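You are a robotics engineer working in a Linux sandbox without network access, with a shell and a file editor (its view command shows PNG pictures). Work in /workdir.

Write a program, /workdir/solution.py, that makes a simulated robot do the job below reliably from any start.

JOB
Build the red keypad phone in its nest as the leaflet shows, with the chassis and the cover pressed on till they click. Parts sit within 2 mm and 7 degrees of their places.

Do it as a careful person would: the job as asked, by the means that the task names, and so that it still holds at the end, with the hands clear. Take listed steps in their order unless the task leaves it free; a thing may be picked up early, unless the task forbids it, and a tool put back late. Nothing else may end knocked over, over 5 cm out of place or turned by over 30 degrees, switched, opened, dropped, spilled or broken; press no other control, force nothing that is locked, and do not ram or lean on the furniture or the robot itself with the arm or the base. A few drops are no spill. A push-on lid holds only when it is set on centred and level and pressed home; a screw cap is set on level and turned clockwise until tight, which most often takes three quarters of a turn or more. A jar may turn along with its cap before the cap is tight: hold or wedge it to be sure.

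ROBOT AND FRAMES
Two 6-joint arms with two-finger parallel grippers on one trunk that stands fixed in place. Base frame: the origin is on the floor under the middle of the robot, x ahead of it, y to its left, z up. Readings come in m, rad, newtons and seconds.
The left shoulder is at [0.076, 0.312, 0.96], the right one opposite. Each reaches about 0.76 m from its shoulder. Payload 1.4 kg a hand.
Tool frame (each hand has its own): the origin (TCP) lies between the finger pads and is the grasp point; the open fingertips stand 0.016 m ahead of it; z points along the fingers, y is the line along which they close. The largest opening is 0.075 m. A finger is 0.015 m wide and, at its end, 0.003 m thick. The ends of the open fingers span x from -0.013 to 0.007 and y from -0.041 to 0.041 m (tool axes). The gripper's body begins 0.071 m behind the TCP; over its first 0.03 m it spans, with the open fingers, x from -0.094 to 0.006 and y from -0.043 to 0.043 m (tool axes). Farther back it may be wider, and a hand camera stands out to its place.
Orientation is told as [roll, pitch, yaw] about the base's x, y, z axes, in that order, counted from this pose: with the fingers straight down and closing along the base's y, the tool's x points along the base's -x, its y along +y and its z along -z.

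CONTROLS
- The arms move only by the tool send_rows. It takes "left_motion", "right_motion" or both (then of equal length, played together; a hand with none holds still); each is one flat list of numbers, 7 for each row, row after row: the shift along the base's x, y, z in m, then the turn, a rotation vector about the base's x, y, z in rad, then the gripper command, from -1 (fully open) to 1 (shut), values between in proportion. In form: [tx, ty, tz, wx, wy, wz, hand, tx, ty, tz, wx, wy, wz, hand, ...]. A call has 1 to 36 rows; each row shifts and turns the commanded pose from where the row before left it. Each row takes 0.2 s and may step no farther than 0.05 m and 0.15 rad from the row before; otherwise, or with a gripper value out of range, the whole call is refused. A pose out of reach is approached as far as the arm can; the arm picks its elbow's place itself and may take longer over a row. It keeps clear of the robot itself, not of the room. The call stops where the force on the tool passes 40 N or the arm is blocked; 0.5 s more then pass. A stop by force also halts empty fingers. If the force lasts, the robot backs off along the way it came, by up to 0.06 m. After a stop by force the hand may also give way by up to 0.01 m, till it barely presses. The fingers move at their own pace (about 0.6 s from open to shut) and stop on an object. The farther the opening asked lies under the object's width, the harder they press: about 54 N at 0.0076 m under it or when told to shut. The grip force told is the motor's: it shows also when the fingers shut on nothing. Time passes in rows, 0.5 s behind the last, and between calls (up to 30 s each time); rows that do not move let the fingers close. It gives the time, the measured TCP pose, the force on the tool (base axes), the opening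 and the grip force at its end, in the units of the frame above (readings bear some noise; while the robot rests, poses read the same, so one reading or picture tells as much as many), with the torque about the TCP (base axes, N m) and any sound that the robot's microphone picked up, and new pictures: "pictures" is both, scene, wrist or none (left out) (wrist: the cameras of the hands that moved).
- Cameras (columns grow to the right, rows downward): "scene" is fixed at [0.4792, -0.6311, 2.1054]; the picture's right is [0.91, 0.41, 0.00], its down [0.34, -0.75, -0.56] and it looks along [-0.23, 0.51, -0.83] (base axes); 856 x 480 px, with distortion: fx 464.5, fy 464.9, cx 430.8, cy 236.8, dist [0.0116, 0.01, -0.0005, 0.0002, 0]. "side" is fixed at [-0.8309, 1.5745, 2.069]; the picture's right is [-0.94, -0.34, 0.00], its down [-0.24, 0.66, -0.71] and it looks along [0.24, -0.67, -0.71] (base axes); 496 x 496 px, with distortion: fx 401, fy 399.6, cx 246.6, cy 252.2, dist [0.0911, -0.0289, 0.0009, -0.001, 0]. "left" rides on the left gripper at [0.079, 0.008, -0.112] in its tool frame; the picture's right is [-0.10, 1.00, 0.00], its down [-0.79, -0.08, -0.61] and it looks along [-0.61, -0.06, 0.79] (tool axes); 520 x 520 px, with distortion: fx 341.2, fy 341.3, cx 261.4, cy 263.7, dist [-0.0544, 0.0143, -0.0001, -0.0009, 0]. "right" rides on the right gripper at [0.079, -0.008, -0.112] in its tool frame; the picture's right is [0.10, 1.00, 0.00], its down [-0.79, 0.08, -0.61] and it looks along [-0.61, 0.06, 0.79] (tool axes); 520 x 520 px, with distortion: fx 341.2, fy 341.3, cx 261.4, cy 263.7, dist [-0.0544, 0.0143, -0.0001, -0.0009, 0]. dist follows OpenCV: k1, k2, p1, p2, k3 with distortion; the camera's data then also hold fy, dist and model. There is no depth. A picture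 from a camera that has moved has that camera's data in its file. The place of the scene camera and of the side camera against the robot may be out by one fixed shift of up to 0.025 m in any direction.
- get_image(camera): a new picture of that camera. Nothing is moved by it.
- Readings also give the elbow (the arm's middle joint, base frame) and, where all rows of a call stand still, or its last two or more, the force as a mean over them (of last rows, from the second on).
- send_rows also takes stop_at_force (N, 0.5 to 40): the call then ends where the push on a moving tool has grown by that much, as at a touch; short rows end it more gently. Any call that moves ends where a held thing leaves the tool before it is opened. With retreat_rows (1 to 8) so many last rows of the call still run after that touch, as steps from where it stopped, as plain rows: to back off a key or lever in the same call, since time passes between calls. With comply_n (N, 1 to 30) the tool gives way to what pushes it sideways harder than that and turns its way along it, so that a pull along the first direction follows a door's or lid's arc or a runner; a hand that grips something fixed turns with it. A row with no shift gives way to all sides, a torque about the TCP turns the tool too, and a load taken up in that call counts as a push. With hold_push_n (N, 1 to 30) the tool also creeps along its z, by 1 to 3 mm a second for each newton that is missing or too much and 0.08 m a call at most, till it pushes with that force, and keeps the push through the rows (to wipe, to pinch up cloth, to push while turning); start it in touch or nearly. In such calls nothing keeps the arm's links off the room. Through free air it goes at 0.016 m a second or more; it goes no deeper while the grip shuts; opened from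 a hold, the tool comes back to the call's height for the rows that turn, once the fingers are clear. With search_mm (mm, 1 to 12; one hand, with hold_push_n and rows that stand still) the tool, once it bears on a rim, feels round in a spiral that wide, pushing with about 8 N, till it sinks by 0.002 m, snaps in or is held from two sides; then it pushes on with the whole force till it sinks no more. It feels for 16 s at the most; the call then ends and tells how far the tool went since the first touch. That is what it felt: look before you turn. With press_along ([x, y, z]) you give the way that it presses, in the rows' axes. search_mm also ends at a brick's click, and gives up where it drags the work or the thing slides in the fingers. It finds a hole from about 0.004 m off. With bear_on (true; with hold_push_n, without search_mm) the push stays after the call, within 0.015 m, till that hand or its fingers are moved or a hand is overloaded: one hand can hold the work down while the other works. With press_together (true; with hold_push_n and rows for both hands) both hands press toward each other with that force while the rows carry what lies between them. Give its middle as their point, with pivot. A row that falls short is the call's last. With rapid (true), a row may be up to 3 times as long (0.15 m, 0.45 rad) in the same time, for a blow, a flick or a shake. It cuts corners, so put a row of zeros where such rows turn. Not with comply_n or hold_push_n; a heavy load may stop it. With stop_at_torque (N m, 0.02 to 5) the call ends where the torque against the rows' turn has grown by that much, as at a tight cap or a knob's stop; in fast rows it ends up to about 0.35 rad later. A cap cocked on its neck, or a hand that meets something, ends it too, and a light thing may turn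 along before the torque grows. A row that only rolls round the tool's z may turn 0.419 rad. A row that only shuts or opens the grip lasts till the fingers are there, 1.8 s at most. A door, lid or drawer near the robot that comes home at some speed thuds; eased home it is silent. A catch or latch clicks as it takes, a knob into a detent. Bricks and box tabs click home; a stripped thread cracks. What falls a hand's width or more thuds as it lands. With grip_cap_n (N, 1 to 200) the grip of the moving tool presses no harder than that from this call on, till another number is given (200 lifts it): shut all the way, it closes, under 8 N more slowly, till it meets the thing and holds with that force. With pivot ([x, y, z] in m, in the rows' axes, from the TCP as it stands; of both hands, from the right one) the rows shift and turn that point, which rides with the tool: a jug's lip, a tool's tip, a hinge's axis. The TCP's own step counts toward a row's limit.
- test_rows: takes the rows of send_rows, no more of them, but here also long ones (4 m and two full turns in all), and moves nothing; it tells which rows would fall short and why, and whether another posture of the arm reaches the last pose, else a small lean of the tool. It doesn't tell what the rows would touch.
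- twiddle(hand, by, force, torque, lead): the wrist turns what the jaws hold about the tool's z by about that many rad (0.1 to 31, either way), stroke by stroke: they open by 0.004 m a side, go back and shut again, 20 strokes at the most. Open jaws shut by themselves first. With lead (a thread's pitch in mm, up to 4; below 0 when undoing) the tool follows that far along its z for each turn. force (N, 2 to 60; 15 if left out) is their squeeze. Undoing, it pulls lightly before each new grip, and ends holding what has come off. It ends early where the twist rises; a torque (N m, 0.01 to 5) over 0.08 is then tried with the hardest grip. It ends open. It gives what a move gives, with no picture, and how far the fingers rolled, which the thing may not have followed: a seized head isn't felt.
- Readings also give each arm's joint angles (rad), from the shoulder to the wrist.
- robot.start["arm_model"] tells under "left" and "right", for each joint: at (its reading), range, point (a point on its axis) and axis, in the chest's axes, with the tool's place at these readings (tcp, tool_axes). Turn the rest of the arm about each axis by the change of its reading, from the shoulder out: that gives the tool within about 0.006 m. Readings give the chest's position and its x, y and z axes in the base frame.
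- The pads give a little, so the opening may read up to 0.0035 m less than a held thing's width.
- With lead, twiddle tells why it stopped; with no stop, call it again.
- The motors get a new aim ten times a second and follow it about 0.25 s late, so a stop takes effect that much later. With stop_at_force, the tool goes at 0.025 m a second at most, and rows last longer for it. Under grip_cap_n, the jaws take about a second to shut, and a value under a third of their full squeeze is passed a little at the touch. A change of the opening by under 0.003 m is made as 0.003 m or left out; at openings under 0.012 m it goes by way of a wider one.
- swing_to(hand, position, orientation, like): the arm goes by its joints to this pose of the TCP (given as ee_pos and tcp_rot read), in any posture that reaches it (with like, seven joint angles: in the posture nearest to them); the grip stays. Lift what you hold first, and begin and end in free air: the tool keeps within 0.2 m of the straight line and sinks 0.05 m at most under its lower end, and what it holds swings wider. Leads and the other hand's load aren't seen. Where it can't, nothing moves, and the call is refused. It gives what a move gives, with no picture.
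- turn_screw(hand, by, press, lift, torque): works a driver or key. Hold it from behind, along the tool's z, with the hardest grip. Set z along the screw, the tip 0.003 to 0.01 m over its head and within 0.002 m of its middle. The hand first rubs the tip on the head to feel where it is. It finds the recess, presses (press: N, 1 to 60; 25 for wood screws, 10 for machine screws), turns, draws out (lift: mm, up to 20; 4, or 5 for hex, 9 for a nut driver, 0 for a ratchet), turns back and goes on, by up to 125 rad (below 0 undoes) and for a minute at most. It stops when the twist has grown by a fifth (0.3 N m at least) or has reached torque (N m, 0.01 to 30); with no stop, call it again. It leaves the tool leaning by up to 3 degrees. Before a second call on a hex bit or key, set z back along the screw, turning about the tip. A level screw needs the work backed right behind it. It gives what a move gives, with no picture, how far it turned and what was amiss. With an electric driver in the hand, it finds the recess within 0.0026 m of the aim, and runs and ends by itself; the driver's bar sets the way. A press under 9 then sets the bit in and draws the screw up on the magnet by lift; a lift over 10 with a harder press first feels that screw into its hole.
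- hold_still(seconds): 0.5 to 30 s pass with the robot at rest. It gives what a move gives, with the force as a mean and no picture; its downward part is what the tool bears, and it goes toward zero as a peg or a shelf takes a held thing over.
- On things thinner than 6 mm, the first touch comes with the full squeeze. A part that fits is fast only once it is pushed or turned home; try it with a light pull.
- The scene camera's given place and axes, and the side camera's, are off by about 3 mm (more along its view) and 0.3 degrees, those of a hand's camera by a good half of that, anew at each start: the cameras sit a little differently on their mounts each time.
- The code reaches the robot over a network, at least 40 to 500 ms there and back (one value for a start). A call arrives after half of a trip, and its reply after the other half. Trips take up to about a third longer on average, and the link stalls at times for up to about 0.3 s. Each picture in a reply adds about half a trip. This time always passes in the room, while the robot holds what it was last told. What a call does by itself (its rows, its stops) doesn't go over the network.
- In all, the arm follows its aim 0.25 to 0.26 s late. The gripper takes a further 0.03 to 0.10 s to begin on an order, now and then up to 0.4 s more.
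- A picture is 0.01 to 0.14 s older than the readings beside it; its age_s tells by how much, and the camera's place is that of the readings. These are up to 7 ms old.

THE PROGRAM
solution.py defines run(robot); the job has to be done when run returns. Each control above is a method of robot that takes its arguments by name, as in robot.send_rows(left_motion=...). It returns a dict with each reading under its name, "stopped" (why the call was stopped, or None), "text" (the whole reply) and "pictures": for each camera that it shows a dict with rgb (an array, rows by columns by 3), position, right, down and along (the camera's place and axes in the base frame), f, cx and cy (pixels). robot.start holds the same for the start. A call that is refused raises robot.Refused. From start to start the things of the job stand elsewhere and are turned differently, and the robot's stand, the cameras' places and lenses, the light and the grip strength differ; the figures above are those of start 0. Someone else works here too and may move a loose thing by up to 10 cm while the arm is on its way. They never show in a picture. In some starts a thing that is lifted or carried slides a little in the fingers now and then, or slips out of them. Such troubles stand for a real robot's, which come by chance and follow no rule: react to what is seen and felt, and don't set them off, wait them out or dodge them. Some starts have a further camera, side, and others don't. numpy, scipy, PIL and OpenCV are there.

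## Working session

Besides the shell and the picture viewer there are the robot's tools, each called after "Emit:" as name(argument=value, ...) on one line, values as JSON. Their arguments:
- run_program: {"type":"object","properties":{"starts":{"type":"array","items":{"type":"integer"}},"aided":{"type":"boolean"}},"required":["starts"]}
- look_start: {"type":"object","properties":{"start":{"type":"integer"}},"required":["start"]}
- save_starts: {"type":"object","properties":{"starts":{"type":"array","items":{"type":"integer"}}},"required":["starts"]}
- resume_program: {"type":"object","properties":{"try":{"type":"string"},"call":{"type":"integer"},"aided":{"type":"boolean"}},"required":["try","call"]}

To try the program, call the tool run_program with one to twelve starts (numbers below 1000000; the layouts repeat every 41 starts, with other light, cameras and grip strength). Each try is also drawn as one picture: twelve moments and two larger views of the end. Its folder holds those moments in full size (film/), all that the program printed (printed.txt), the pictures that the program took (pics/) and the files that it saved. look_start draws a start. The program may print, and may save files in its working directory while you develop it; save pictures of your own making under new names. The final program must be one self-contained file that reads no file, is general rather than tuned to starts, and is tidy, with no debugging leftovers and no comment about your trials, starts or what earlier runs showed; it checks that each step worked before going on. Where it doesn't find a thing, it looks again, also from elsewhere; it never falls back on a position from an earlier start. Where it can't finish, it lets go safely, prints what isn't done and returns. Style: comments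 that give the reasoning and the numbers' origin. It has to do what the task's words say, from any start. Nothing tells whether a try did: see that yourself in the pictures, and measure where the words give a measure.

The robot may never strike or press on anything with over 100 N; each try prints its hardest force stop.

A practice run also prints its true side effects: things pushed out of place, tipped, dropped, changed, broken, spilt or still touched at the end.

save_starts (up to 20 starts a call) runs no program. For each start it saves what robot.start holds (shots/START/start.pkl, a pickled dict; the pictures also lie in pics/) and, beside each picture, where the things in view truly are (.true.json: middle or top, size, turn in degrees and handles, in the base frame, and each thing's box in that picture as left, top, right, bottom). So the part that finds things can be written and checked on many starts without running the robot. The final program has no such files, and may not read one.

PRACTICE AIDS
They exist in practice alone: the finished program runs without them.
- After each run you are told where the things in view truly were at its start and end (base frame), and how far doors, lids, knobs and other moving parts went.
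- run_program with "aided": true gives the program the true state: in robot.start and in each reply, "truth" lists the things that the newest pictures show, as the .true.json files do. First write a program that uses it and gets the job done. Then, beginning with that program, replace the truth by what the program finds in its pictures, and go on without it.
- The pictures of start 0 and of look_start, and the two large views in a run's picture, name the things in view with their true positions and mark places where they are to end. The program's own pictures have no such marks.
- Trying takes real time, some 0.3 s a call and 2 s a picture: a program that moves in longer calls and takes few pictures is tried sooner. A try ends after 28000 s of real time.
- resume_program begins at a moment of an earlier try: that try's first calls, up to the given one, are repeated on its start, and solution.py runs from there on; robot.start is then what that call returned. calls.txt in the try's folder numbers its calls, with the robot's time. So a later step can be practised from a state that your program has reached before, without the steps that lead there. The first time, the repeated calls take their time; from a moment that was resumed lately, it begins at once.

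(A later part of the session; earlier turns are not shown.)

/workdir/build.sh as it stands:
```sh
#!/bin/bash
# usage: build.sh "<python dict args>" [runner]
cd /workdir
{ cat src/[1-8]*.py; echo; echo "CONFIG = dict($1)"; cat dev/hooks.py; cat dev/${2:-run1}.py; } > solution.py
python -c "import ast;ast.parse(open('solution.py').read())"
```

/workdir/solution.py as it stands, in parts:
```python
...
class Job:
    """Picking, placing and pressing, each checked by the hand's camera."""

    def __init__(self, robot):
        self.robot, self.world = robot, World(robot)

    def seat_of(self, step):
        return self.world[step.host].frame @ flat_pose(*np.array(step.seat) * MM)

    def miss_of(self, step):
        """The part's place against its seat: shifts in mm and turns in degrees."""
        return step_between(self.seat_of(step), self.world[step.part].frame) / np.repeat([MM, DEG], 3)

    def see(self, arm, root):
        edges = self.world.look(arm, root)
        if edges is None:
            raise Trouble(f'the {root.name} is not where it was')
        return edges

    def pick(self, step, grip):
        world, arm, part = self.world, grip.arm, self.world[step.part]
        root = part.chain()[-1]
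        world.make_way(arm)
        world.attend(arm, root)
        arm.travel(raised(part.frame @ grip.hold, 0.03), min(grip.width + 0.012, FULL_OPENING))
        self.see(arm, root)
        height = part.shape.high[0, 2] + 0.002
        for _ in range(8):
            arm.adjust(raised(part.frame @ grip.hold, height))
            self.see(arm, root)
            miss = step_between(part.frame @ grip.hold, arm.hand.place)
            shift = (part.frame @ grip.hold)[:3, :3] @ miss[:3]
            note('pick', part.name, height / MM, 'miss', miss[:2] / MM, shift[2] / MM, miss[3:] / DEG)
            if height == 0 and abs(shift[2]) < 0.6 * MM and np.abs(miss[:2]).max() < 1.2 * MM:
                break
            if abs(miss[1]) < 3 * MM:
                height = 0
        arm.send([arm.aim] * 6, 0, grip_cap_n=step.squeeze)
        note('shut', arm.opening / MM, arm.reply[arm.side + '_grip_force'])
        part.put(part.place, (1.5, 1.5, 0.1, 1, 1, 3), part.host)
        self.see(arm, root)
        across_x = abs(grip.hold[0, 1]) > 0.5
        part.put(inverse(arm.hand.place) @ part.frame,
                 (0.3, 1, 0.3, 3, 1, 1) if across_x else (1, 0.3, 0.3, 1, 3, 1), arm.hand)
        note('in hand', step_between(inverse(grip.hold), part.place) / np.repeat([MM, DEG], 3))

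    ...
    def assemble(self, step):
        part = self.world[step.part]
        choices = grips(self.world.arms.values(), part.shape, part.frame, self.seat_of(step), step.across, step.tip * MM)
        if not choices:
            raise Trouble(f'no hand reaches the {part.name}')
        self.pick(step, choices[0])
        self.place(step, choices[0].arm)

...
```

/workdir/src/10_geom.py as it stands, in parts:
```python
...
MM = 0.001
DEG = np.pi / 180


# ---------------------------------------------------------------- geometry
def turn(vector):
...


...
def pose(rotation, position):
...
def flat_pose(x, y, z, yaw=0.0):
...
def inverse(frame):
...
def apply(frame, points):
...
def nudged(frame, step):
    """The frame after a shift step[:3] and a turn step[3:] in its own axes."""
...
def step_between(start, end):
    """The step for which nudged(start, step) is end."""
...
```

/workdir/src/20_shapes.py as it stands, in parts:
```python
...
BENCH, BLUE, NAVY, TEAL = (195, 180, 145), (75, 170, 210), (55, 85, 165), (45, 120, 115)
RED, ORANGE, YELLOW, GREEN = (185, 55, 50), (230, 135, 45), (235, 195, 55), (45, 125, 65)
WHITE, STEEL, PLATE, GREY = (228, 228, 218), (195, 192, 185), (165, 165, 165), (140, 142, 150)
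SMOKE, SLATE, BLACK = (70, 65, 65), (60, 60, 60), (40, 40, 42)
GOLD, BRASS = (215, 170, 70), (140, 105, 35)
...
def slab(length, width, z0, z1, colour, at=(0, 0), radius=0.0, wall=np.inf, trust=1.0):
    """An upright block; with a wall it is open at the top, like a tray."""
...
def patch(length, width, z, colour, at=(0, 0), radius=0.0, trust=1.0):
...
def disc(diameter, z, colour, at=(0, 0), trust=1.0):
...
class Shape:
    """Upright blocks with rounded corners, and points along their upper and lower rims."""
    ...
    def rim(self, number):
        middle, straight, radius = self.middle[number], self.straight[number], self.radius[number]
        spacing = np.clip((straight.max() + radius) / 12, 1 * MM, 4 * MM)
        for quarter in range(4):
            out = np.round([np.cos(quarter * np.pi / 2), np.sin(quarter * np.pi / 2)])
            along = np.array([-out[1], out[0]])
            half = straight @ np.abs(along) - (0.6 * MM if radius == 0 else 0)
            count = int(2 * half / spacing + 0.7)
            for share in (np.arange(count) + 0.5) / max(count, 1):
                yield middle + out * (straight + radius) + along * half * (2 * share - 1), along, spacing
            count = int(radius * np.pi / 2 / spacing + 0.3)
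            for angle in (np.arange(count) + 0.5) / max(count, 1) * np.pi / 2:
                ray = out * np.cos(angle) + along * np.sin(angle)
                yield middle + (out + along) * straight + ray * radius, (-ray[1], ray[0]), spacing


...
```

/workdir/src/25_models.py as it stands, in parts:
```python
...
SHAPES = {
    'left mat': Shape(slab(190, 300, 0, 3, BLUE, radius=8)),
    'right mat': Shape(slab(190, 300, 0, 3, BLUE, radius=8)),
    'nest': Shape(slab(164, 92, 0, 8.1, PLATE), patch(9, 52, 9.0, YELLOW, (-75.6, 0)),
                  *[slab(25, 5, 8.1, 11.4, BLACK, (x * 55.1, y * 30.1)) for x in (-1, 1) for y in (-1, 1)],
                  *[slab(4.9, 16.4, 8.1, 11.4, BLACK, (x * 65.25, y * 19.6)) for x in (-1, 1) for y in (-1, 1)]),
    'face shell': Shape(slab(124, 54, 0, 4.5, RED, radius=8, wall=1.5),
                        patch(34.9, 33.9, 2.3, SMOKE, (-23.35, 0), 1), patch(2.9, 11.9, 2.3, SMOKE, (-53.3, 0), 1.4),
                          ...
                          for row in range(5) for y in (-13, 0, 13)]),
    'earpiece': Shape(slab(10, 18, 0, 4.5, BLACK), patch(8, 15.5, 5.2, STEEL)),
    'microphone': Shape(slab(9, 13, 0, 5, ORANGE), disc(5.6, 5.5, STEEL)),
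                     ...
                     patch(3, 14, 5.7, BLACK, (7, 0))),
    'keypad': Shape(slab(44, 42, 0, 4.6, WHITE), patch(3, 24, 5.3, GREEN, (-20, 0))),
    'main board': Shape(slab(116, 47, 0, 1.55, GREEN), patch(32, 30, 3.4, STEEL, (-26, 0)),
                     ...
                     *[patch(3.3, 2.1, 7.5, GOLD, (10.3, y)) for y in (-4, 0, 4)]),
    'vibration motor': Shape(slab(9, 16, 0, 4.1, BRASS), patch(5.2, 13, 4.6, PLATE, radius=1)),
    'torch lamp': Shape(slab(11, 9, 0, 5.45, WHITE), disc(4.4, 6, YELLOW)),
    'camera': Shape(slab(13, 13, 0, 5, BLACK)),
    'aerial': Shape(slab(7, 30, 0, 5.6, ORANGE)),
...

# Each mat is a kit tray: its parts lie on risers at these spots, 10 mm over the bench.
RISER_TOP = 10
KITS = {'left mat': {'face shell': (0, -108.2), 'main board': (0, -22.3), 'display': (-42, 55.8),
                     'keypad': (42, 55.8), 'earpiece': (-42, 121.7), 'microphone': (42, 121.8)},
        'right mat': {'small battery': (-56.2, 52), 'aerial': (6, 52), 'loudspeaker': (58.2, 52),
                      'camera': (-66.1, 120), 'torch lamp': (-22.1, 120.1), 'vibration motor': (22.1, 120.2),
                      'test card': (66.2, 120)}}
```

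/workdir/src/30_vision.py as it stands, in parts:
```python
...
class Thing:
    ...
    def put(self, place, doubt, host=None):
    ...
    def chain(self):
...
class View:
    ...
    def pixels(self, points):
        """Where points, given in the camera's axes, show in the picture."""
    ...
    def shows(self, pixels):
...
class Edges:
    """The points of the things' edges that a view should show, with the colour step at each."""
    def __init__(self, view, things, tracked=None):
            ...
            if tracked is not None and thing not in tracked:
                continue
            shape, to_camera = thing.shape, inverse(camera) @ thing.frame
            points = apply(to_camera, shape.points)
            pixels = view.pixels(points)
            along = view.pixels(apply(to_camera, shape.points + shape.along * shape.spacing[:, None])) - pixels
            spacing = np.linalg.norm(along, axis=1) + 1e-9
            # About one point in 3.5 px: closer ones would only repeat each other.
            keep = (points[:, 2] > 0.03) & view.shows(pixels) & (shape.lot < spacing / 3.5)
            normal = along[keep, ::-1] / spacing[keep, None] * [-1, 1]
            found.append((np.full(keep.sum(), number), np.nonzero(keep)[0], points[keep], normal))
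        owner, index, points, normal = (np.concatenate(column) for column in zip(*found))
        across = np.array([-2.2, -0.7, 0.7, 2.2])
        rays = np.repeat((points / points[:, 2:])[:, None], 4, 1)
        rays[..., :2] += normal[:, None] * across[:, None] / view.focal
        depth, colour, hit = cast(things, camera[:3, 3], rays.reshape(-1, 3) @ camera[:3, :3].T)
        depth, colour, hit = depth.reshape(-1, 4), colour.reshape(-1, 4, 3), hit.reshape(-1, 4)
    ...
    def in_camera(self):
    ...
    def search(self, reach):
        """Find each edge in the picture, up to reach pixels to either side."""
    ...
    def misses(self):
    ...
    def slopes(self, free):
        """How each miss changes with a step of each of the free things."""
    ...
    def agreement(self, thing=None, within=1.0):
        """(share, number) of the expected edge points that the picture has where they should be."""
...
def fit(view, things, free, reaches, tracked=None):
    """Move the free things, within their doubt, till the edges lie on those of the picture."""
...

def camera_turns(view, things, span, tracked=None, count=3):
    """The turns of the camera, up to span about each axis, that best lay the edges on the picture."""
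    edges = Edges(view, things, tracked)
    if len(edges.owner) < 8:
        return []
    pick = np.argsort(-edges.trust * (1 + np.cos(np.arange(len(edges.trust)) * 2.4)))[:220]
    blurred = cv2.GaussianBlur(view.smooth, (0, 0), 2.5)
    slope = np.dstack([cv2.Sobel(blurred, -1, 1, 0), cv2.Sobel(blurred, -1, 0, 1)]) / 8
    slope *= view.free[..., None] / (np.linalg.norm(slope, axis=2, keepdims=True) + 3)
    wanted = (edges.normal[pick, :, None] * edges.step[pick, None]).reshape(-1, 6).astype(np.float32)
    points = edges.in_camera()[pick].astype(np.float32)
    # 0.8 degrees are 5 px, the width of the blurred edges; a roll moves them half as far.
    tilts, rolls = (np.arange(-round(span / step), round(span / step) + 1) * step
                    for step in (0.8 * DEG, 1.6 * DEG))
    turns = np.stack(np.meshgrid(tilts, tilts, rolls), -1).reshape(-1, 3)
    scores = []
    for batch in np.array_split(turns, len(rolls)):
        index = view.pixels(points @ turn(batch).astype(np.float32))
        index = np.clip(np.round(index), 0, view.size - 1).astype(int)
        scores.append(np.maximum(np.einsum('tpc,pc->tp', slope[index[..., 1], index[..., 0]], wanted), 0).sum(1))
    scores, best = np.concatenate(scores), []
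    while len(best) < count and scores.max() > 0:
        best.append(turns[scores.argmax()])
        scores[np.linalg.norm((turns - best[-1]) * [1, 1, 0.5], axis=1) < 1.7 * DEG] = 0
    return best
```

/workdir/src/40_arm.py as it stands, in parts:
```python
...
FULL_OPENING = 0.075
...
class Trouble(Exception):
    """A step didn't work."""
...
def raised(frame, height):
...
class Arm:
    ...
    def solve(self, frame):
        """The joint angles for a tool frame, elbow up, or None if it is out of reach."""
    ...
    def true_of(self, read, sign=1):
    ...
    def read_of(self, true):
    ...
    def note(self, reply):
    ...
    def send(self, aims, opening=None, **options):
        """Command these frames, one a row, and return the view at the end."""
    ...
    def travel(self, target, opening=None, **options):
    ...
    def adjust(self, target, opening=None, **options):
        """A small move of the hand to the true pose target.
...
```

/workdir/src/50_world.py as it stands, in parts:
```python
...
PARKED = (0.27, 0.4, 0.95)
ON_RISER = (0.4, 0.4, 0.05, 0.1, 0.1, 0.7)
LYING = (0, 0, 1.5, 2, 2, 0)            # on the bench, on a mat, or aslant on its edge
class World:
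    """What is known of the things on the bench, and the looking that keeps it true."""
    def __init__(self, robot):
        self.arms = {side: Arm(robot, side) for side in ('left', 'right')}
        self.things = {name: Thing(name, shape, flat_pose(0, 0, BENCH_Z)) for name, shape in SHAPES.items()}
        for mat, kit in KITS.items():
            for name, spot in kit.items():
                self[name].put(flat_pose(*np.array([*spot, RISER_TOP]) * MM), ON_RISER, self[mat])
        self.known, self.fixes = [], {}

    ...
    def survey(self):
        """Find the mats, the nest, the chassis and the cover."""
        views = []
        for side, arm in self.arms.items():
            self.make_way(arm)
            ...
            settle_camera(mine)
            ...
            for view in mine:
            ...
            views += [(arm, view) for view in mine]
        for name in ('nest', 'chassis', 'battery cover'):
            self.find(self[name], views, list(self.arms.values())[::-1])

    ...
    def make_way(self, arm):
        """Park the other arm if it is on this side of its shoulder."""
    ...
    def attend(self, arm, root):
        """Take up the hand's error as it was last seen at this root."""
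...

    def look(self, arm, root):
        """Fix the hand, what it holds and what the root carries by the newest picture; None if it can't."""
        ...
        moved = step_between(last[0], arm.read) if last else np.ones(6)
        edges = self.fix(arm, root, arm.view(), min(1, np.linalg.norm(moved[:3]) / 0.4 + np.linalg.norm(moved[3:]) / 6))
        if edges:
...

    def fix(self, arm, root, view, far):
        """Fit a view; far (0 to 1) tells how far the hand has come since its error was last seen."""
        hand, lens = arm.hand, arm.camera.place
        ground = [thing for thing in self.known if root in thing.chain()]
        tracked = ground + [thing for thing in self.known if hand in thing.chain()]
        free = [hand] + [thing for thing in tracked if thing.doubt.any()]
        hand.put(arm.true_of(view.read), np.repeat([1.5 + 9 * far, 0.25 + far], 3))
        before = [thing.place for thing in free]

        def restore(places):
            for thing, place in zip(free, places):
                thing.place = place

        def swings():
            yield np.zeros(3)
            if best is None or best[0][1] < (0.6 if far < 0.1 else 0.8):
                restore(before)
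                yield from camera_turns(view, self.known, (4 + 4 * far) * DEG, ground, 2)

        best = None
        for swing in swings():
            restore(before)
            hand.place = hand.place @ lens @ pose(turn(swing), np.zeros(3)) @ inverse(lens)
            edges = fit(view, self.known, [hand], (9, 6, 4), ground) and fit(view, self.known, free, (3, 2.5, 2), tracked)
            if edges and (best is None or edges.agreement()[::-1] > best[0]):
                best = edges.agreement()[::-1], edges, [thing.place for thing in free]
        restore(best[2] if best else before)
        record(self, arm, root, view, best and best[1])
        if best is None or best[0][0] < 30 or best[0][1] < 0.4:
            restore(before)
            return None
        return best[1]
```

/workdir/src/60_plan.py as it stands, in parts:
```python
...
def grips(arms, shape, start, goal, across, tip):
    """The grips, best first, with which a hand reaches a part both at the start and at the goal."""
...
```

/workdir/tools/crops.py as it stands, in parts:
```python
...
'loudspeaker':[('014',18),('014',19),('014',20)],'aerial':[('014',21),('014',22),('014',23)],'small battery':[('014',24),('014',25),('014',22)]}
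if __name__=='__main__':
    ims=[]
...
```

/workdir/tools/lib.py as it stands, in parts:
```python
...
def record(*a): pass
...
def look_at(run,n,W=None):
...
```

View /workdir/view/p.png

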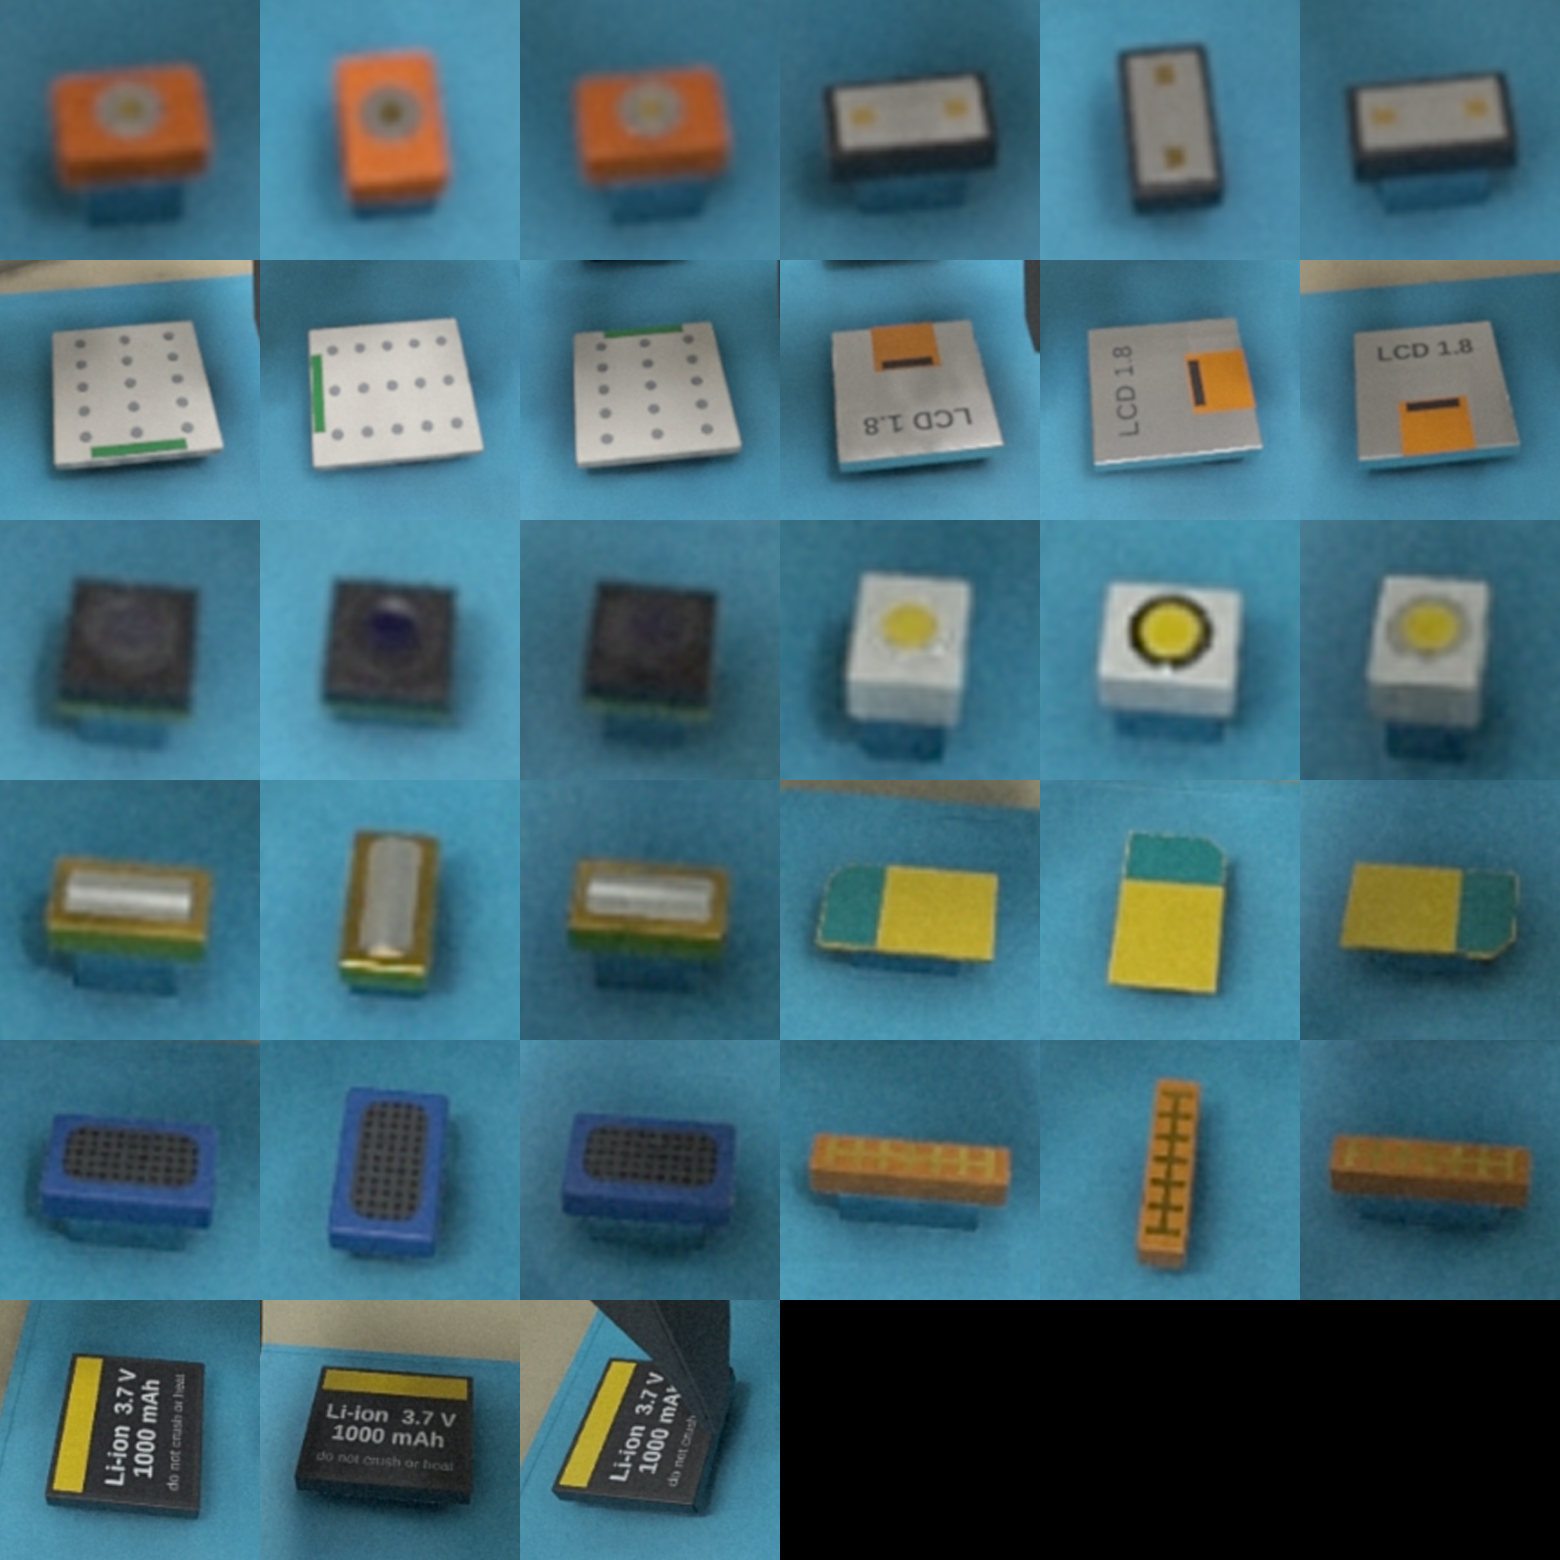

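```bash
cd /workdir && python - <<'EOF'
s=open('src/25_models.py').read()
s=s.replace("""patch(8, 15.5, 5.2, STEEL)),""","""patch(8, 15.5, 5.2, STEEL),
                      *[patch(1.9, 2.2, 5.25, GOLD, (0, y)) for y in (-5, 5)]),""")
s=s.replace("""patch(3, 24, 5.3, GREEN, (-20, 0))),""","""patch(3, 24, 5.3, GREEN, (-20, 0)),
                    *[disc(2.7, 4.9, GREY, (8.2 * row - 0.3, y)) for row in range(-2, 3) for y in (-13, 0, 13)]),""")
s=s.replace("Shape(slab(9, 16, 0, 4.1, BRASS), patch","Shape(slab(9, 16, 0, 2.6, GREEN), slab(9, 16, 2.6, 4.1, BRASS), patch")
s=s.replace("Shape(slab(13, 13, 0, 5, BLACK))","Shape(slab(13, 13, 0, 1, GREEN), slab(13, 13, 1, 5, BLACK))")
open('src/25_models.py','w').write(s)
EOF
cat > tools/refine.py <<'EOF'
import lib; from lib import *
def blocks_of(sh):
    out=[]
    for i in range(len(sh.low)):
        tr=sh.trust[sh.block==i]
        out.append(dict(low=sh.low[i]/MM,high=sh.high[i]/MM,colour=sh.colour[i],radius=sh.radius[i]/MM,wall=sh.wall[i]/MM,trust=tr.max() if len(tr) else 0))
    return out
def refine(looks,names,iters=6,movable=None):
    data=[]
    for run,n in looks:
        W,arm,v,L=look_at(run,n)
        if L['edges'] is None: continue
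        root=W[L['root']]; data.append((run,W,arm,v,[t for t in W.known if root in t.chain()]))
    B={n:blocks_of(SHAPES[n]) for n in names}; P={n:np.zeros((len(B[n]),6)) for n in names}
    place={}
    for run,W,arm,v,tr in data:
        for t in tr:
            if t.name in (movable or names): place.setdefault((run,t.name),t.place)
    col={}; k=0
    for n in names: col[n]=k; k+=6*len(B[n])
    for key in place: col[key]=k; k+=6
    for i in range(len(data)): col[i]=k; k+=6
    for it in range(iters):
        shapes={}
        for n in names:
            bl=[]
            for b,p in zip(B[n],P[n]):
                flat=b['high'][2]-b['low'][2]<.1
                bl.append({**b,'low':b['low']+[p[0]-p[2],p[1]-p[3],p[4] if flat else p[5]],'high':b['high']+[p[0]+p[2],p[1]+p[3],p[4]],'radius':max(0,min(b['radius'],*((b['high']-b['low'])[:2]/2+p[2:4])))})
            shapes[n]=Shape(*bl)
        H=np.zeros((k,k)); g=np.zeros(k); rs=[]
        for i,(run,W,arm,v,tr) in enumerate(data):
            for n in names: W[n].shape=shapes[n]
            mov=[t for t in tr if (run,t.name) in place]
            for t in mov: t.place=place[run,t.name]
            e=Edges(v,W.known,tr); e.search(3 if it<2 else 2); r=e.misses(); w=e.weight/(1+(r/(1 if it<2 else .6))**2)**2*9
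            J=np.zeros((len(r),k)); S=e.slopes([arm.hand]+mov); J[:,col[i]:col[i]+6]=S[:,:6]
            for j,t in enumerate(mov): J[:,col[run,t.name]:col[run,t.name]+6]=S[:,6+6*j:12+6*j]
            for t in tr:
                if t.name not in names: continue
                m=np.nonzero(e.owner==W.known.index(t))[0]; sh=t.shape; bi=sh.block[e.index[m]]; push=e.slopes([t])[m,:3]*MM
                s=(e.local[m,:2]-sh.middle[bi])/((sh.high-sh.low)[bi,:2]/2); top=np.abs(e.local[m,2]-sh.high[bi,2])<1e-6
                for c,val in enumerate([push[:,0],push[:,1],push[:,0]*s[:,0],push[:,1]*s[:,1],push[:,2]*top,push[:,2]*~top]): J[m,col[t.name]+6*bi+c]=val
            u=np.nonzero(np.abs(J).sum(0))[0]; Ju=J[:,u]; H[np.ix_(u,u)]+=Ju.T@(Ju*w[:,None]); g[u]+=Ju.T@(w*r); rs.append(np.sqrt((w*r*r).sum()/w.sum()))
        f=np.ones(k)*1e2; off=np.zeros(k)
        for n in names:
            pr=np.tile([1,1,2,2,1,1.],(len(B[n]),1)); pr[0,:2]=1e4; f[col[n]:col[n]+pr.size]=pr.ravel(); off[col[n]:col[n]+pr.size]=P[n].ravel()
        for key in place: f[col[key]:col[key]+6]=[1e4,1e4,1e14,1e10,1e10,10]
        H+=np.diag(f); d=-np.linalg.solve(H,g+f*off); C=np.sqrt(np.diag(np.linalg.inv(H)))
        for n in names: P[n]+=d[col[n]:col[n]+P[n].size].reshape(-1,6)
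        for key in place: place[key]=nudged(place[key],d[col[key]:col[key]+6])
        for i,(run,W,arm,v,tr) in enumerate(data): arm.hand.place=nudged(arm.hand.place,d[col[i]:col[i]+6])
    print('rms',np.mean(rs))
    for n in names:
        print(n,*[f'| {r}: {step_between(flat_pose(0,0,0),place[r,m])[[0,1,5]]/[MM,MM,DEG]}' for r,m in place if m==n])
        for j,(b,p) in enumerate(list(zip(B[n],P[n]))[:9]):
            c=C[col[n]+6*j:][:6]; sz=(b['high']-b['low'])[:2]+2*p[2:4]; at=(b['high']+b['low'])[:2]/2+p[:2]
            print(f"    {sz[0]:.2f} x {sz[1]:.2f} at ({at[0]:.2f},{at[1]:.2f}) top {b['high'][2]+p[4]:.2f}±{c[4]:.2f}", f"low {b['low'][2]+p[5]:.2f}±{c[5]:.2f}" if b['high'][2]-b['low'][2]>.1 else '')
if __name__=='__main__':
    refine([('013',n) for n in range(7,25)]+[('012',n) for n in(8,9,22,23,24,40,41,42)],list(KITS['left mat']))
    refine([('013',n) for n in range(25,34)]+[('014',n) for n in range(7,26)],list(KITS['right mat']))
EOF
time python tools/refine.py
```

```text
Traceback (most recent call last):
  File "/workdir/tools/refine.py", line 60, in <module>
    refine([('013',n) for n in range(7,25)]+[('012',n) for n in(8,9,22,23,24,40,41,42)],list(KITS['left mat']))
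    ~~~~~~^^^^^^^^^^^^^^^^^^^^^^^^^^^^^^^^^^^^^^^^^^^^^^^^^^^^^^^^^^^^^^^^^^^^^^^^^^^^^^^^^^^^^^^^^^^^^^^^^^^^^
  File "/workdir/tools/refine.py", line 30, in refine
    shapes[n]=Shape(*bl)
              ~~~~~^^^^^
  File "/workdir/src/20_shapes.py", line 43, in __init__
    for height, trust in rims * (entry['trust'] > 0):
                         ~~~~~^~~~~~~~~~~~~~~~~~~~~~
TypeError: can't multiply sequence by non-int of type 'numpy.bool'

real	0m7.711s
user	0m1.154s
sys	0m6.733s
```

```bash
cd /workdir && sed -i 's/trust=tr.max() if/trust=float(tr.max()) if/' tools/refine.py && export OMP_NUM_THREADS=1 OPENBLAS_NUM_THREADS=1 && time python tools/refine.py
```

```text
rms 0.16244452874244628
face shell | 013: [   0.06 -108.15   -0.02] | 012: [  -0.17 -108.25    0.01]
    124.29 x 54.24 at (0.00,0.00) top 4.04±0.04 low -0.04±0.08
    34.79 x 33.79 at (-23.48,-0.06) top 2.09±0.04 
    2.89 x 11.81 at (-53.44,-0.02) top 2.21±0.05 
    6.47 x 11.61 at (7.43,-13.09) top 2.07±0.04 
    6.51 x 11.57 at (7.41,-0.02) top 2.07±0.04 
    6.52 x 11.66 at (7.41,12.99) top 2.07±0.04 
    6.40 x 11.61 at (15.69,-13.10) top 2.06±0.04 
    6.43 x 11.57 at (15.68,-0.03) top 2.05±0.04 
    6.48 x 11.66 at (15.67,13.00) top 2.05±0.04 
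main board | 013: [  0.05 -22.13  -0.02] | 012: [ -0.1  -22.27   0.11]
    116.36 x 47.43 at (-0.00,-0.00) top 1.15±0.03 low 0.59±0.09
    31.99 x 30.04 at (-26.04,0.02) top 3.17±0.03 
    18.01 x 21.01 at (17.01,-6.48) top 3.19±0.03 
    7.72 x 8.64 at (54.12,-0.02) top 2.93±0.04 
display | 013: [-42.06  56.07   0.04] | 012: [-42.26  55.77   0.13]
    42.01 x 39.86 at (0.00,-0.00) top 5.11±0.02 low -2.75±0.08
    15.89 x 17.98 at (13.28,0.03) top 5.37±0.02 
    3.09 x 13.96 at (6.91,0.02) top 5.40±0.03 
keypad | 013: [42.14 56.05 -0.02] | 012: [42.06 55.82  0.03]
    43.96 x 41.97 at (-0.00,-0.00) top 4.60±0.02 low -2.15±0.10
    2.92 x 24.05 at (-20.03,0.06) top 5.11±0.03 
    3.07 x 3.05 at (-15.45,-12.96) top 5.03±0.04 
    4.74 x 3.01 at (-16.31,0.06) top 5.02±0.05 
    3.05 x 3.03 at (-15.46,13.10) top 4.99±0.04 
    3.08 x 3.01 at (-7.54,-12.97) top 5.01±0.04 
    3.03 x 3.04 at (-7.53,0.08) top 4.98±0.04 
    3.03 x 3.04 at (-7.54,13.09) top 4.99±0.04 
    3.07 x 3.03 at (0.40,-12.96) top 4.99±0.05 
earpiece | 013: [-42.08 122.22   0.02] | 012: [-42.4  122.13  -0.01]
    9.66 x 18.13 at (0.00,-0.00) top 3.98±0.19 low 0.57±0.12
    7.84 x 15.29 at (-0.01,-0.00) top 5.14±0.03 
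    2.07 x 2.28 at (-0.01,-5.02) top 5.34±0.06 
    1.90 x 2.30 at (0.01,5.06) top 5.27±0.16 
microphone | 013: [ 42.15 122.17  -0.2 ] | 012: [ 42.03 122.05  -0.55]
    8.95 x 12.84 at (0.00,-0.00) top 4.83±0.04 low 1.16±0.06
    5.58 x 5.98 at (-0.06,0.08) top 5.25±0.05 
rms 0.17116446400107033
small battery | 013: [-56.04  51.88   0.03] | 014: [-56.03  51.91   0.03]
    38.09 x 44.13 at (0.00,-0.00) top 6.03±0.04 low 0.83±0.07
    7.29 x 40.38 at (-13.54,0.03) top 6.61±0.03 
aerial | 013: [ 6.1  51.93  0.07] | 014: [ 6.09 51.9   0.04]
    6.76 x 29.88 at (0.00,-0.00) top 6.11±0.03 low 0.73±0.04
loudspeaker | 013: [58.13 51.86  0.22] | 014: [58.1  51.84 -0.  ]
    14.54 x 23.57 at (-0.00,-0.00) top 6.01±0.03 low 0.84±0.06
    9.87 x 19.10 at (0.12,0.15) top 6.31±0.03 
camera | 013: [-66.15 119.55  -0.04] | 014: [-66.11 119.63   0.22]
    13.11 x 13.70 at (-0.00,-0.00) top 2.04±0.10 low -0.58±0.18
    12.93 x 12.91 at (0.03,0.50) top 5.08±0.05 low 1.88±0.07
torch lamp | 013: [-22.   120.08   0.32] | 014: [-21.99 120.09   0.21]
    10.98 x 9.09 at (0.00,-0.00) top 5.76±0.03 low 0.57±0.10
    4.25 x 4.05 at (-0.03,0.04) top 6.17±0.05 
vibration motor | 013: [ 22.16 120.07  -0.21] | 014: [ 22.11 120.12  -0.03]
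    8.88 x 16.11 at (-0.00,-0.00) top 4.49±0.03 low 1.03±0.08
    8.89 x 16.10 at (-0.00,-0.02) top 4.48±0.03 low 2.58±0.91
    5.17 x 12.61 at (0.03,0.15) top 4.73±0.03 
test card | 013: [ 66.2  119.87   0.12] | 014: [ 66.19 119.88   0.15]
    15.22 x 24.78 at (-0.00,-0.00) top 1.12±0.04 low 0.66±0.19
    15.23 x 16.71 at (0.00,-4.03) top 1.15±0.04 
real	0m17.788s
user	0m14.317s
sys	0m3.450s
```

```bash
cd /workdir && python - <<'EOF'
s=open('src/25_models.py').read()
a=s.index("    'face shell'"); b=s.index("    'chassis'")
s=s[:a]+"""    'face shell': Shape(slab(124.2, 54.2, 0, 4.1, RED, radius=8, wall=1.5),
                        patch(34.8, 33.8, 2.1, SMOKE, (-23.45, 0), 1), patch(2.9, 11.8, 2.1, SMOKE, (-53.4, 0), 1.4),
                        *[patch(6.5, 11.6, 2.1, SMOKE, (7.45 + 8.2 * row, y), 1.2)
                          for row in range(5) for y in (-13, 0, 13)]),
    'earpiece': Shape(slab(9.8, 18, 0.6, 4.5, BLACK), patch(7.85, 15.3, 5.15, STEEL),
                      *[patch(2, 2.3, 5.3, GOLD, (0, y)) for y in (-5, 5)]),
    'microphone': Shape(slab(9, 12.9, 1.1, 4.85, ORANGE), disc(5.8, 5.25, STEEL)),
    'display': Shape(slab(42, 39.9, 0, 5.05, STEEL, trust=0), patch(42, 39.9, 5.1, STEEL),
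                     patch(15.7, 18, 5.35, ORANGE, (13.3, 0)), patch(3.1, 14, 5.4, BLACK, (6.9, 0))),
    'keypad': Shape(slab(44, 42, 0, 4.55, WHITE, trust=0), patch(44, 42, 4.6, WHITE), patch(2.9, 24, 5.1, GREEN, (-20, 0)),
                    *[disc(3.05, 5, GREY, (7.95 * row + 0.4, y)) for row in range(-2, 3) for y in (-13, 0, 13)]),
    'main board': Shape(slab(116.2, 47.3, 0.3, 1.25, GREEN), patch(32, 30, 3.2, STEEL, (-26, 0)),
                        patch(18, 21, 3.2, STEEL, (17, -6.5)), patch(7.7, 8.6, 2.95, STEEL, (54.1, 0))),
"""+s[b:]
a=s.index("    'vibration motor'"); b=s.index("    'battery cover'")
s=s[:a]+"""    'vibration motor': Shape(slab(8.9, 16.1, 2.6, 4.2, BRASS), slab(8.9, 16.1, 0.7, 2.6, GREEN),
                             patch(5.2, 12.6, 4.45, PLATE, radius=1)),
    'torch lamp': Shape(slab(11, 9.1, 0.3, 5.45, WHITE), disc(4.2, 5.9, YELLOW)),
    'camera': Shape(slab(13, 13, 1.2, 4.8, BLACK), slab(13, 13, 0, 1.2, GREEN)),
    'aerial': Shape(slab(6.8, 29.9, 0.4, 5.8, ORANGE)),
    'loudspeaker': Shape(slab(14.6, 23.6, 0.5, 5.7, NAVY), patch(9.9, 19.1, 6, SLATE, radius=3.5)),
    'test card': Shape(slab(15.1, 24.9, 0.3, 0.8, TEAL), patch(15.1, 16.8, 0.85, YELLOW, (0, -4.05))),
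    'small battery': Shape(slab(38.1, 44.1, 0.5, 5.75, BLACK), patch(7.3, 40.4, 6.3, YELLOW, (-13.55, 0))),
"""+s[b:]
s=s[:s.index("# Each mat")]+"""# Each mat is a kit tray: its parts lie on risers at these spots, about 10 mm over the bench.
RISER_TOP = {'left mat': 10, 'right mat': 10.3}
KITS = {'left mat': {'face shell': (0, -108.1), 'main board': (0, -22.2), 'display': (-42.1, 56),
                     'keypad': (42.1, 56), 'earpiece': (-42.1, 122.1), 'microphone': (42.1, 122.1)},
        'right mat': {'small battery': (-56, 51.9), 'aerial': (6.1, 51.9), 'loudspeaker': (58.1, 51.9),
                      'camera': (-66.1, 120), 'torch lamp': (-22, 120), 'vibration motor': (22.1, 120),
                      'test card': (66.2, 120)}}
"""
open('src/25_models.py','w').write(s)

s=open('src/50_world.py').read()
s=s.replace("RISER_TOP])","RISER_TOP[mat]])")
s=s.replace("ON_RISER = (0.4, 0.4, 0.05, 0.1, 0.1, 0.7)","ON_RISER = (0.2, 0.2, 0.05, 0.1, 0.1, 0.3)")
s=s.replace("""    def look(self, arm, root):""","""    def look(self, arm, root, part=None):""")
s=s.replace("np.linalg.norm(moved[3:]) / 6))","np.linalg.norm(moved[3:]) / 6), part)")
s=s.replace("def fix(self, arm, root, view, far):","def fix(self, arm, root, view, far, part=None):")
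a=s.index("        hand, lens = arm.hand"); 
s=s[:a]+'''        hand, lens = arm.hand, arm.camera.place
        ground = [thing for thing in self.known if root in thing.chain()]
        tracked = ground + [thing for thing in self.known if hand in thing.chain()]
        if part is not root and part in ground:
            ground.remove(part)
        start = arm.true_of(view.read)
        hand.put(start, np.repeat([1.5 + 9 * far, 0.25 + far], 3))

        def swings():
            yield np.zeros(3)
            if best is None or best[0][1] < (0.6 if far < 0.1 else 0.8):
                hand.place = start
                yield from camera_turns(view, self.known, (4 + 4 * far) * DEG, ground, 2)

        best = None
        for swing in swings():
            hand.place = start @ lens @ pose(turn(swing), np.zeros(3)) @ inverse(lens)
            edges = fit(view, self.known, [hand], (9, 6, 4, 3), ground)
            if edges and (best is None or edges.agreement()[::-1] > best[0]):
                best = edges.agreement()[::-1], hand.place
        if best is None or best[0][0] < 30 or best[0][1] < 0.4:
            hand.place = start
            record(self, arm, root, view, None)
            return None
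        hand.place = best[1]
        if part is not None and part is not root:
            slide_to_fit(view, self.known, part)
        edges = fit(view, self.known, [hand] + [thing for thing in tracked if thing.doubt.any()], (3.01, 2.5, 2), tracked)
        record(self, arm, root, view, edges)
        return edges
'''
open('src/50_world.py','w').write(s)

s=open('src/30_vision.py').read()
a=s.index("def camera_turns")
s=s[:a]+'''def likeness(edges, points, pick, blur):
    """How well the picture bears out the picked edge points, for each set of places in the camera's axes."""
    view = edges.view
    blurred = cv2.GaussianBlur(view.smooth, (0, 0), blur)
    slope = np.dstack([cv2.Sobel(blurred, -1, 1, 0), cv2.Sobel(blurred, -1, 0, 1)]) / 8
    slope *= view.free[..., None] / (np.linalg.norm(slope, axis=2, keepdims=True) + 8 / blur)
    wanted = (edges.normal[pick, :, None] * edges.step[pick, None]).reshape(-1, 6).astype(np.float32)
    scores = []
    for batch in np.array_split(points, 1 + len(points) // 500):
        index = np.clip(np.round(view.pixels(batch)), 0, view.size - 1).astype(int)
        scores.append(np.maximum(np.einsum('tpc,pc->tp', slope[index[..., 1], index[..., 0]], wanted), 0).mean(1))
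    return np.concatenate(scores)


def strongest(edges, count):
    """A spread of the most trusted edge points."""
    return np.argsort(-edges.trust * (1 + np.cos(np.arange(len(edges.trust)) * 2.4)))[:count]


def camera_turns(view, things, span, tracked=None, count=3):
    """The turns of the camera, up to span about each axis, that best lay the edges on the picture."""
    edges = Edges(view, things, tracked)
    if len(edges.owner) < 8:
        return []
    pick = strongest(edges, 220)
    # 0.8 degrees are 5 px, the width of the blurred edges; a roll moves them half as far.
    tilts, rolls = (np.arange(-round(span / step), round(span / step) + 1) * step
                    for step in (0.8 * DEG, 1.6 * DEG))
    turns = np.stack(np.meshgrid(tilts, tilts, rolls), -1).reshape(-1, 3)
    scores = likeness(edges, edges.in_camera()[pick].astype(np.float32) @ turn(turns).astype(np.float32), pick, 2.5)
    best = []
    while len(best) < count and scores.max() > 0:
        best.append(turns[scores.argmax()])
        scores[np.linalg.norm((turns - best[-1]) * [1, 1, 0.5], axis=1) < 1.7 * DEG] = 0
    return best


def slide_to_fit(view, things, part):
    """Try the part at all shifts and turns in its own plane, up to three times its doubt, and keep the best."""
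    edges = Edges(view, things, [part])
    if len(edges.owner) < 4:
        return
    pick = strongest(edges, 120)
    # Steps of about a pixel at the part's rim.
    pace = np.array([0.4 * MM, 0.4 * MM, 0.8 * MM / np.hypot(*part.shape.size[:2])])
    doubt = np.maximum(part.doubt[[0, 1, 5]], pace / 3)
    counts = np.minimum(np.round(3 * doubt / pace), [12, 12, 6])
    steps = np.stack(np.meshgrid(*[np.arange(-count, count + 1) for count in counts]), -1).reshape(-1, 3) * pace
    moved = edges.local[pick] @ turn(steps[:, 2:] * [0, 0, -1]) + (steps * [1, 1, 0])[:, None]
    scores = likeness(edges, apply(inverse(view.camera.frame) @ part.frame, moved).astype(np.float32), pick, 0.7)
    x, y, yaw = steps[(scores * (1 - 0.01 * ((steps / doubt) ** 2).sum(1))).argmax()]
    part.place = part.place @ flat_pose(x, y, 0, yaw)
'''
s=s.replace("keep = (points[:, 2] > 0.03) & view.shows(pixels) & (shape.lot < spacing / 3.5)","keep = (points[:, 2] > 0.03) & view.shows(pixels) & (shape.lot < spacing / (3.5 if shape.size[0] > 0.03 else 1.5))")
open('src/30_vision.py','w').write(s)

s=open('src/20_shapes.py').read()
s=s.replace("/ 12, 1 * MM, 4 * MM)","/ 12, 0.7 * MM, 4 * MM)")
open('src/20_shapes.py','w').write(s)
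EOF
cat > src/70_job.py <<'EOF'


class Job:
    """Picking, placing and pressing, each checked by the hand's camera."""

    def __init__(self, robot):
        self.robot, self.world = robot, World(robot)

    def seat_of(self, step):
        return self.world[step.host].frame @ flat_pose(*np.array(step.seat) * MM)

    def miss_of(self, step):
        """The part's place against its seat: shifts in mm and turns in degrees."""
        return step_between(self.seat_of(step), self.world[step.part].frame) / UNITS

    def see(self, arm, root, part=None):
        edges = self.world.look(arm, root, part)
        if edges is None:
            raise Trouble(f'the {root.name} is not where it was')
        self.shown = edges.agreement(part) if part else None
        return edges

    def pick(self, step, grip):
        world, arm, part = self.world, grip.arm, self.world[step.part]
        root = part.chain()[-1]
        world.make_way(arm)
        world.attend(arm, root)
        arm.travel(raised(part.frame @ grip.hold, 0.025), min(grip.width + 0.012, FULL_OPENING))
        self.see(arm, root, part)
        arm.adjust(raised(part.frame @ grip.hold, part.shape.high[0, 2]))
        self.see(arm, root, part)
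        for _ in range(3):
            target = part.frame @ grip.hold
            tries = arm.reach(target, (1.0, 1.0, 0.5))
            self.see(arm, root, part)
            miss = arm.miss(target)
            note('pick', part.name, tries, 'miss', miss, self.shown)
            if (np.abs(miss) < (1.5, 1.5, 0.7)).all():
                break
        arm.relax(6, 0, grip_cap_n=step.squeeze)
        note('shut', arm.opening / MM, arm.reply[arm.side + '_grip_force'], 'miss', arm.miss(target))
        # The jaws centre the part between them and square it to their faces.
        lying = part.frame
        held = inverse(arm.hand.place) @ lying
        held[1, 3] = 0
        part.put(inverse(part.host.frame if part.host else np.eye(4)) @ arm.hand.place @ held, (1, 1, 0.1, 1, 1, 2), part.host)
        self.see(arm, root, part)
        across_x = abs(grip.hold[0, 1]) > 0.5
        held = inverse(arm.hand.place) @ part.frame
        note('in hand', step_between(inverse(grip.hold), held) / UNITS, self.shown)
        held[1, 3] = 0
        part.put(held, (0.2, 1, 0.2, 3, 2, 2) if across_x else (1, 0.2, 0.2, 2, 3, 2), arm.hand)

    def place(self, step, arm):
        world, part, nest = self.world, self.world[step.part], self.world['nest']

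        def goal(height):
            return raised(self.seat_of(step), height * MM) @ inverse(part.place)

        def look(word):
            self.see(arm, nest, part)
            note(word, part.name, 'miss', self.miss_of(step), 'slid', step_between(part.expected, part.place) / UNITS,
                 'F', np.array(arm.reply[arm.side + '_force']), 'lag', (arm.aim - arm.read)[:3, 3] / MM, *self.shown)
            return self.miss_of(step)

        world.attend(arm, nest)
        arm.travel(goal(20))
        look('over')
        for _ in range(3):
            arm.reach(goal(step.guide + 2), (0.6, 0.6, 1.2))
            if np.abs(look('hover')[:2]).max() < 0.8:
                break
        arm.adjust(goal(-1.5))
        miss = look('down')
        for radius in (2, 3, 4):
            if miss[2] < 0.6:
                break
            arm.stir(goal(miss[2]), 4 * MM, radius * MM)
            miss = look('stir')
        arm.relax(3, arm.opening + 0.006)
        host = world[step.host]
        part.put(inverse(host.frame) @ raised(part.frame, -max(0, miss[2]) * MM / 2), (1, 1, 0.3, 2, 2, 2), host)
        look('open')
        arm.adjust(raised(arm.hand.place, 0.02))
        look('left')
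        part.put(part.place, (0.2, 0.2, 0.1, 0.3, 0.3, 0.3), host)

    def assemble(self, step):
        part = self.world[step.part]
        choices = grips(self.world.arms.values(), part.shape, part.frame, self.seat_of(step), step.across, step.tip * MM)
        if not choices:
            raise Trouble(f'no hand reaches the {part.name}')
        self.pick(step, choices[0])
        self.place(step, choices[0].arm)
EOF
python - <<'EOF'
s=open('/workdir/src/40_arm.py').read()
s+='''
    def miss(self, target):
        """How far (mm) the hand is from a true pose: along and across its jaws, and in height."""
        off = self.hand.place[:3, 3] - target[:3, 3]
        across = target[:3, 1]
        return np.array([off @ np.cross(across, [0, 0, -1]), off @ across, off[2]]) / MM

    def reach(self, target, within, tries=5):
        """Adjust until the readings put the hand within so many mm of the target."""
        for number in range(tries):
            self.adjust(target, pictures='none')
            if (np.abs(self.miss(target)) < within).all():
                break
        return number + 1

    def relax(self, rows, opening, **options):
        """Take the strain off the joints, so that none breaks loose, and then work the fingers."""
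        self.strain = np.zeros(6)
        self.send([self.read], pictures='none')
        return self.send([self.aim] * rows, opening, **options)

    def stir(self, target, depth, radius):
        """Bear down, and circle about the target, wider and then narrower again."""
        centre = raised(self.read_of(target), -depth)
        aims = []
        for row in range(19):
            size = radius * min(1, (row + 1) / 4, (18 - row) / 10)
            aims.append(flat_pose(size * np.cos(row), size * np.sin(row), 0) @ centre)
        self.strain = np.zeros(6)
        return self.send(aims + aims[-1:])
'''
open('/workdir/src/40_arm.py','w').write(s)
s=open('/workdir/src/10_geom.py').read()
s=s.replace("DEG = np.pi / 180\n","DEG = np.pi / 180\nUNITS = np.repeat([MM, DEG], 3)\n")
open('/workdir/src/10_geom.py','w').write(s)
EOF
./build.sh "until=7"
```

```text
(no output)
```

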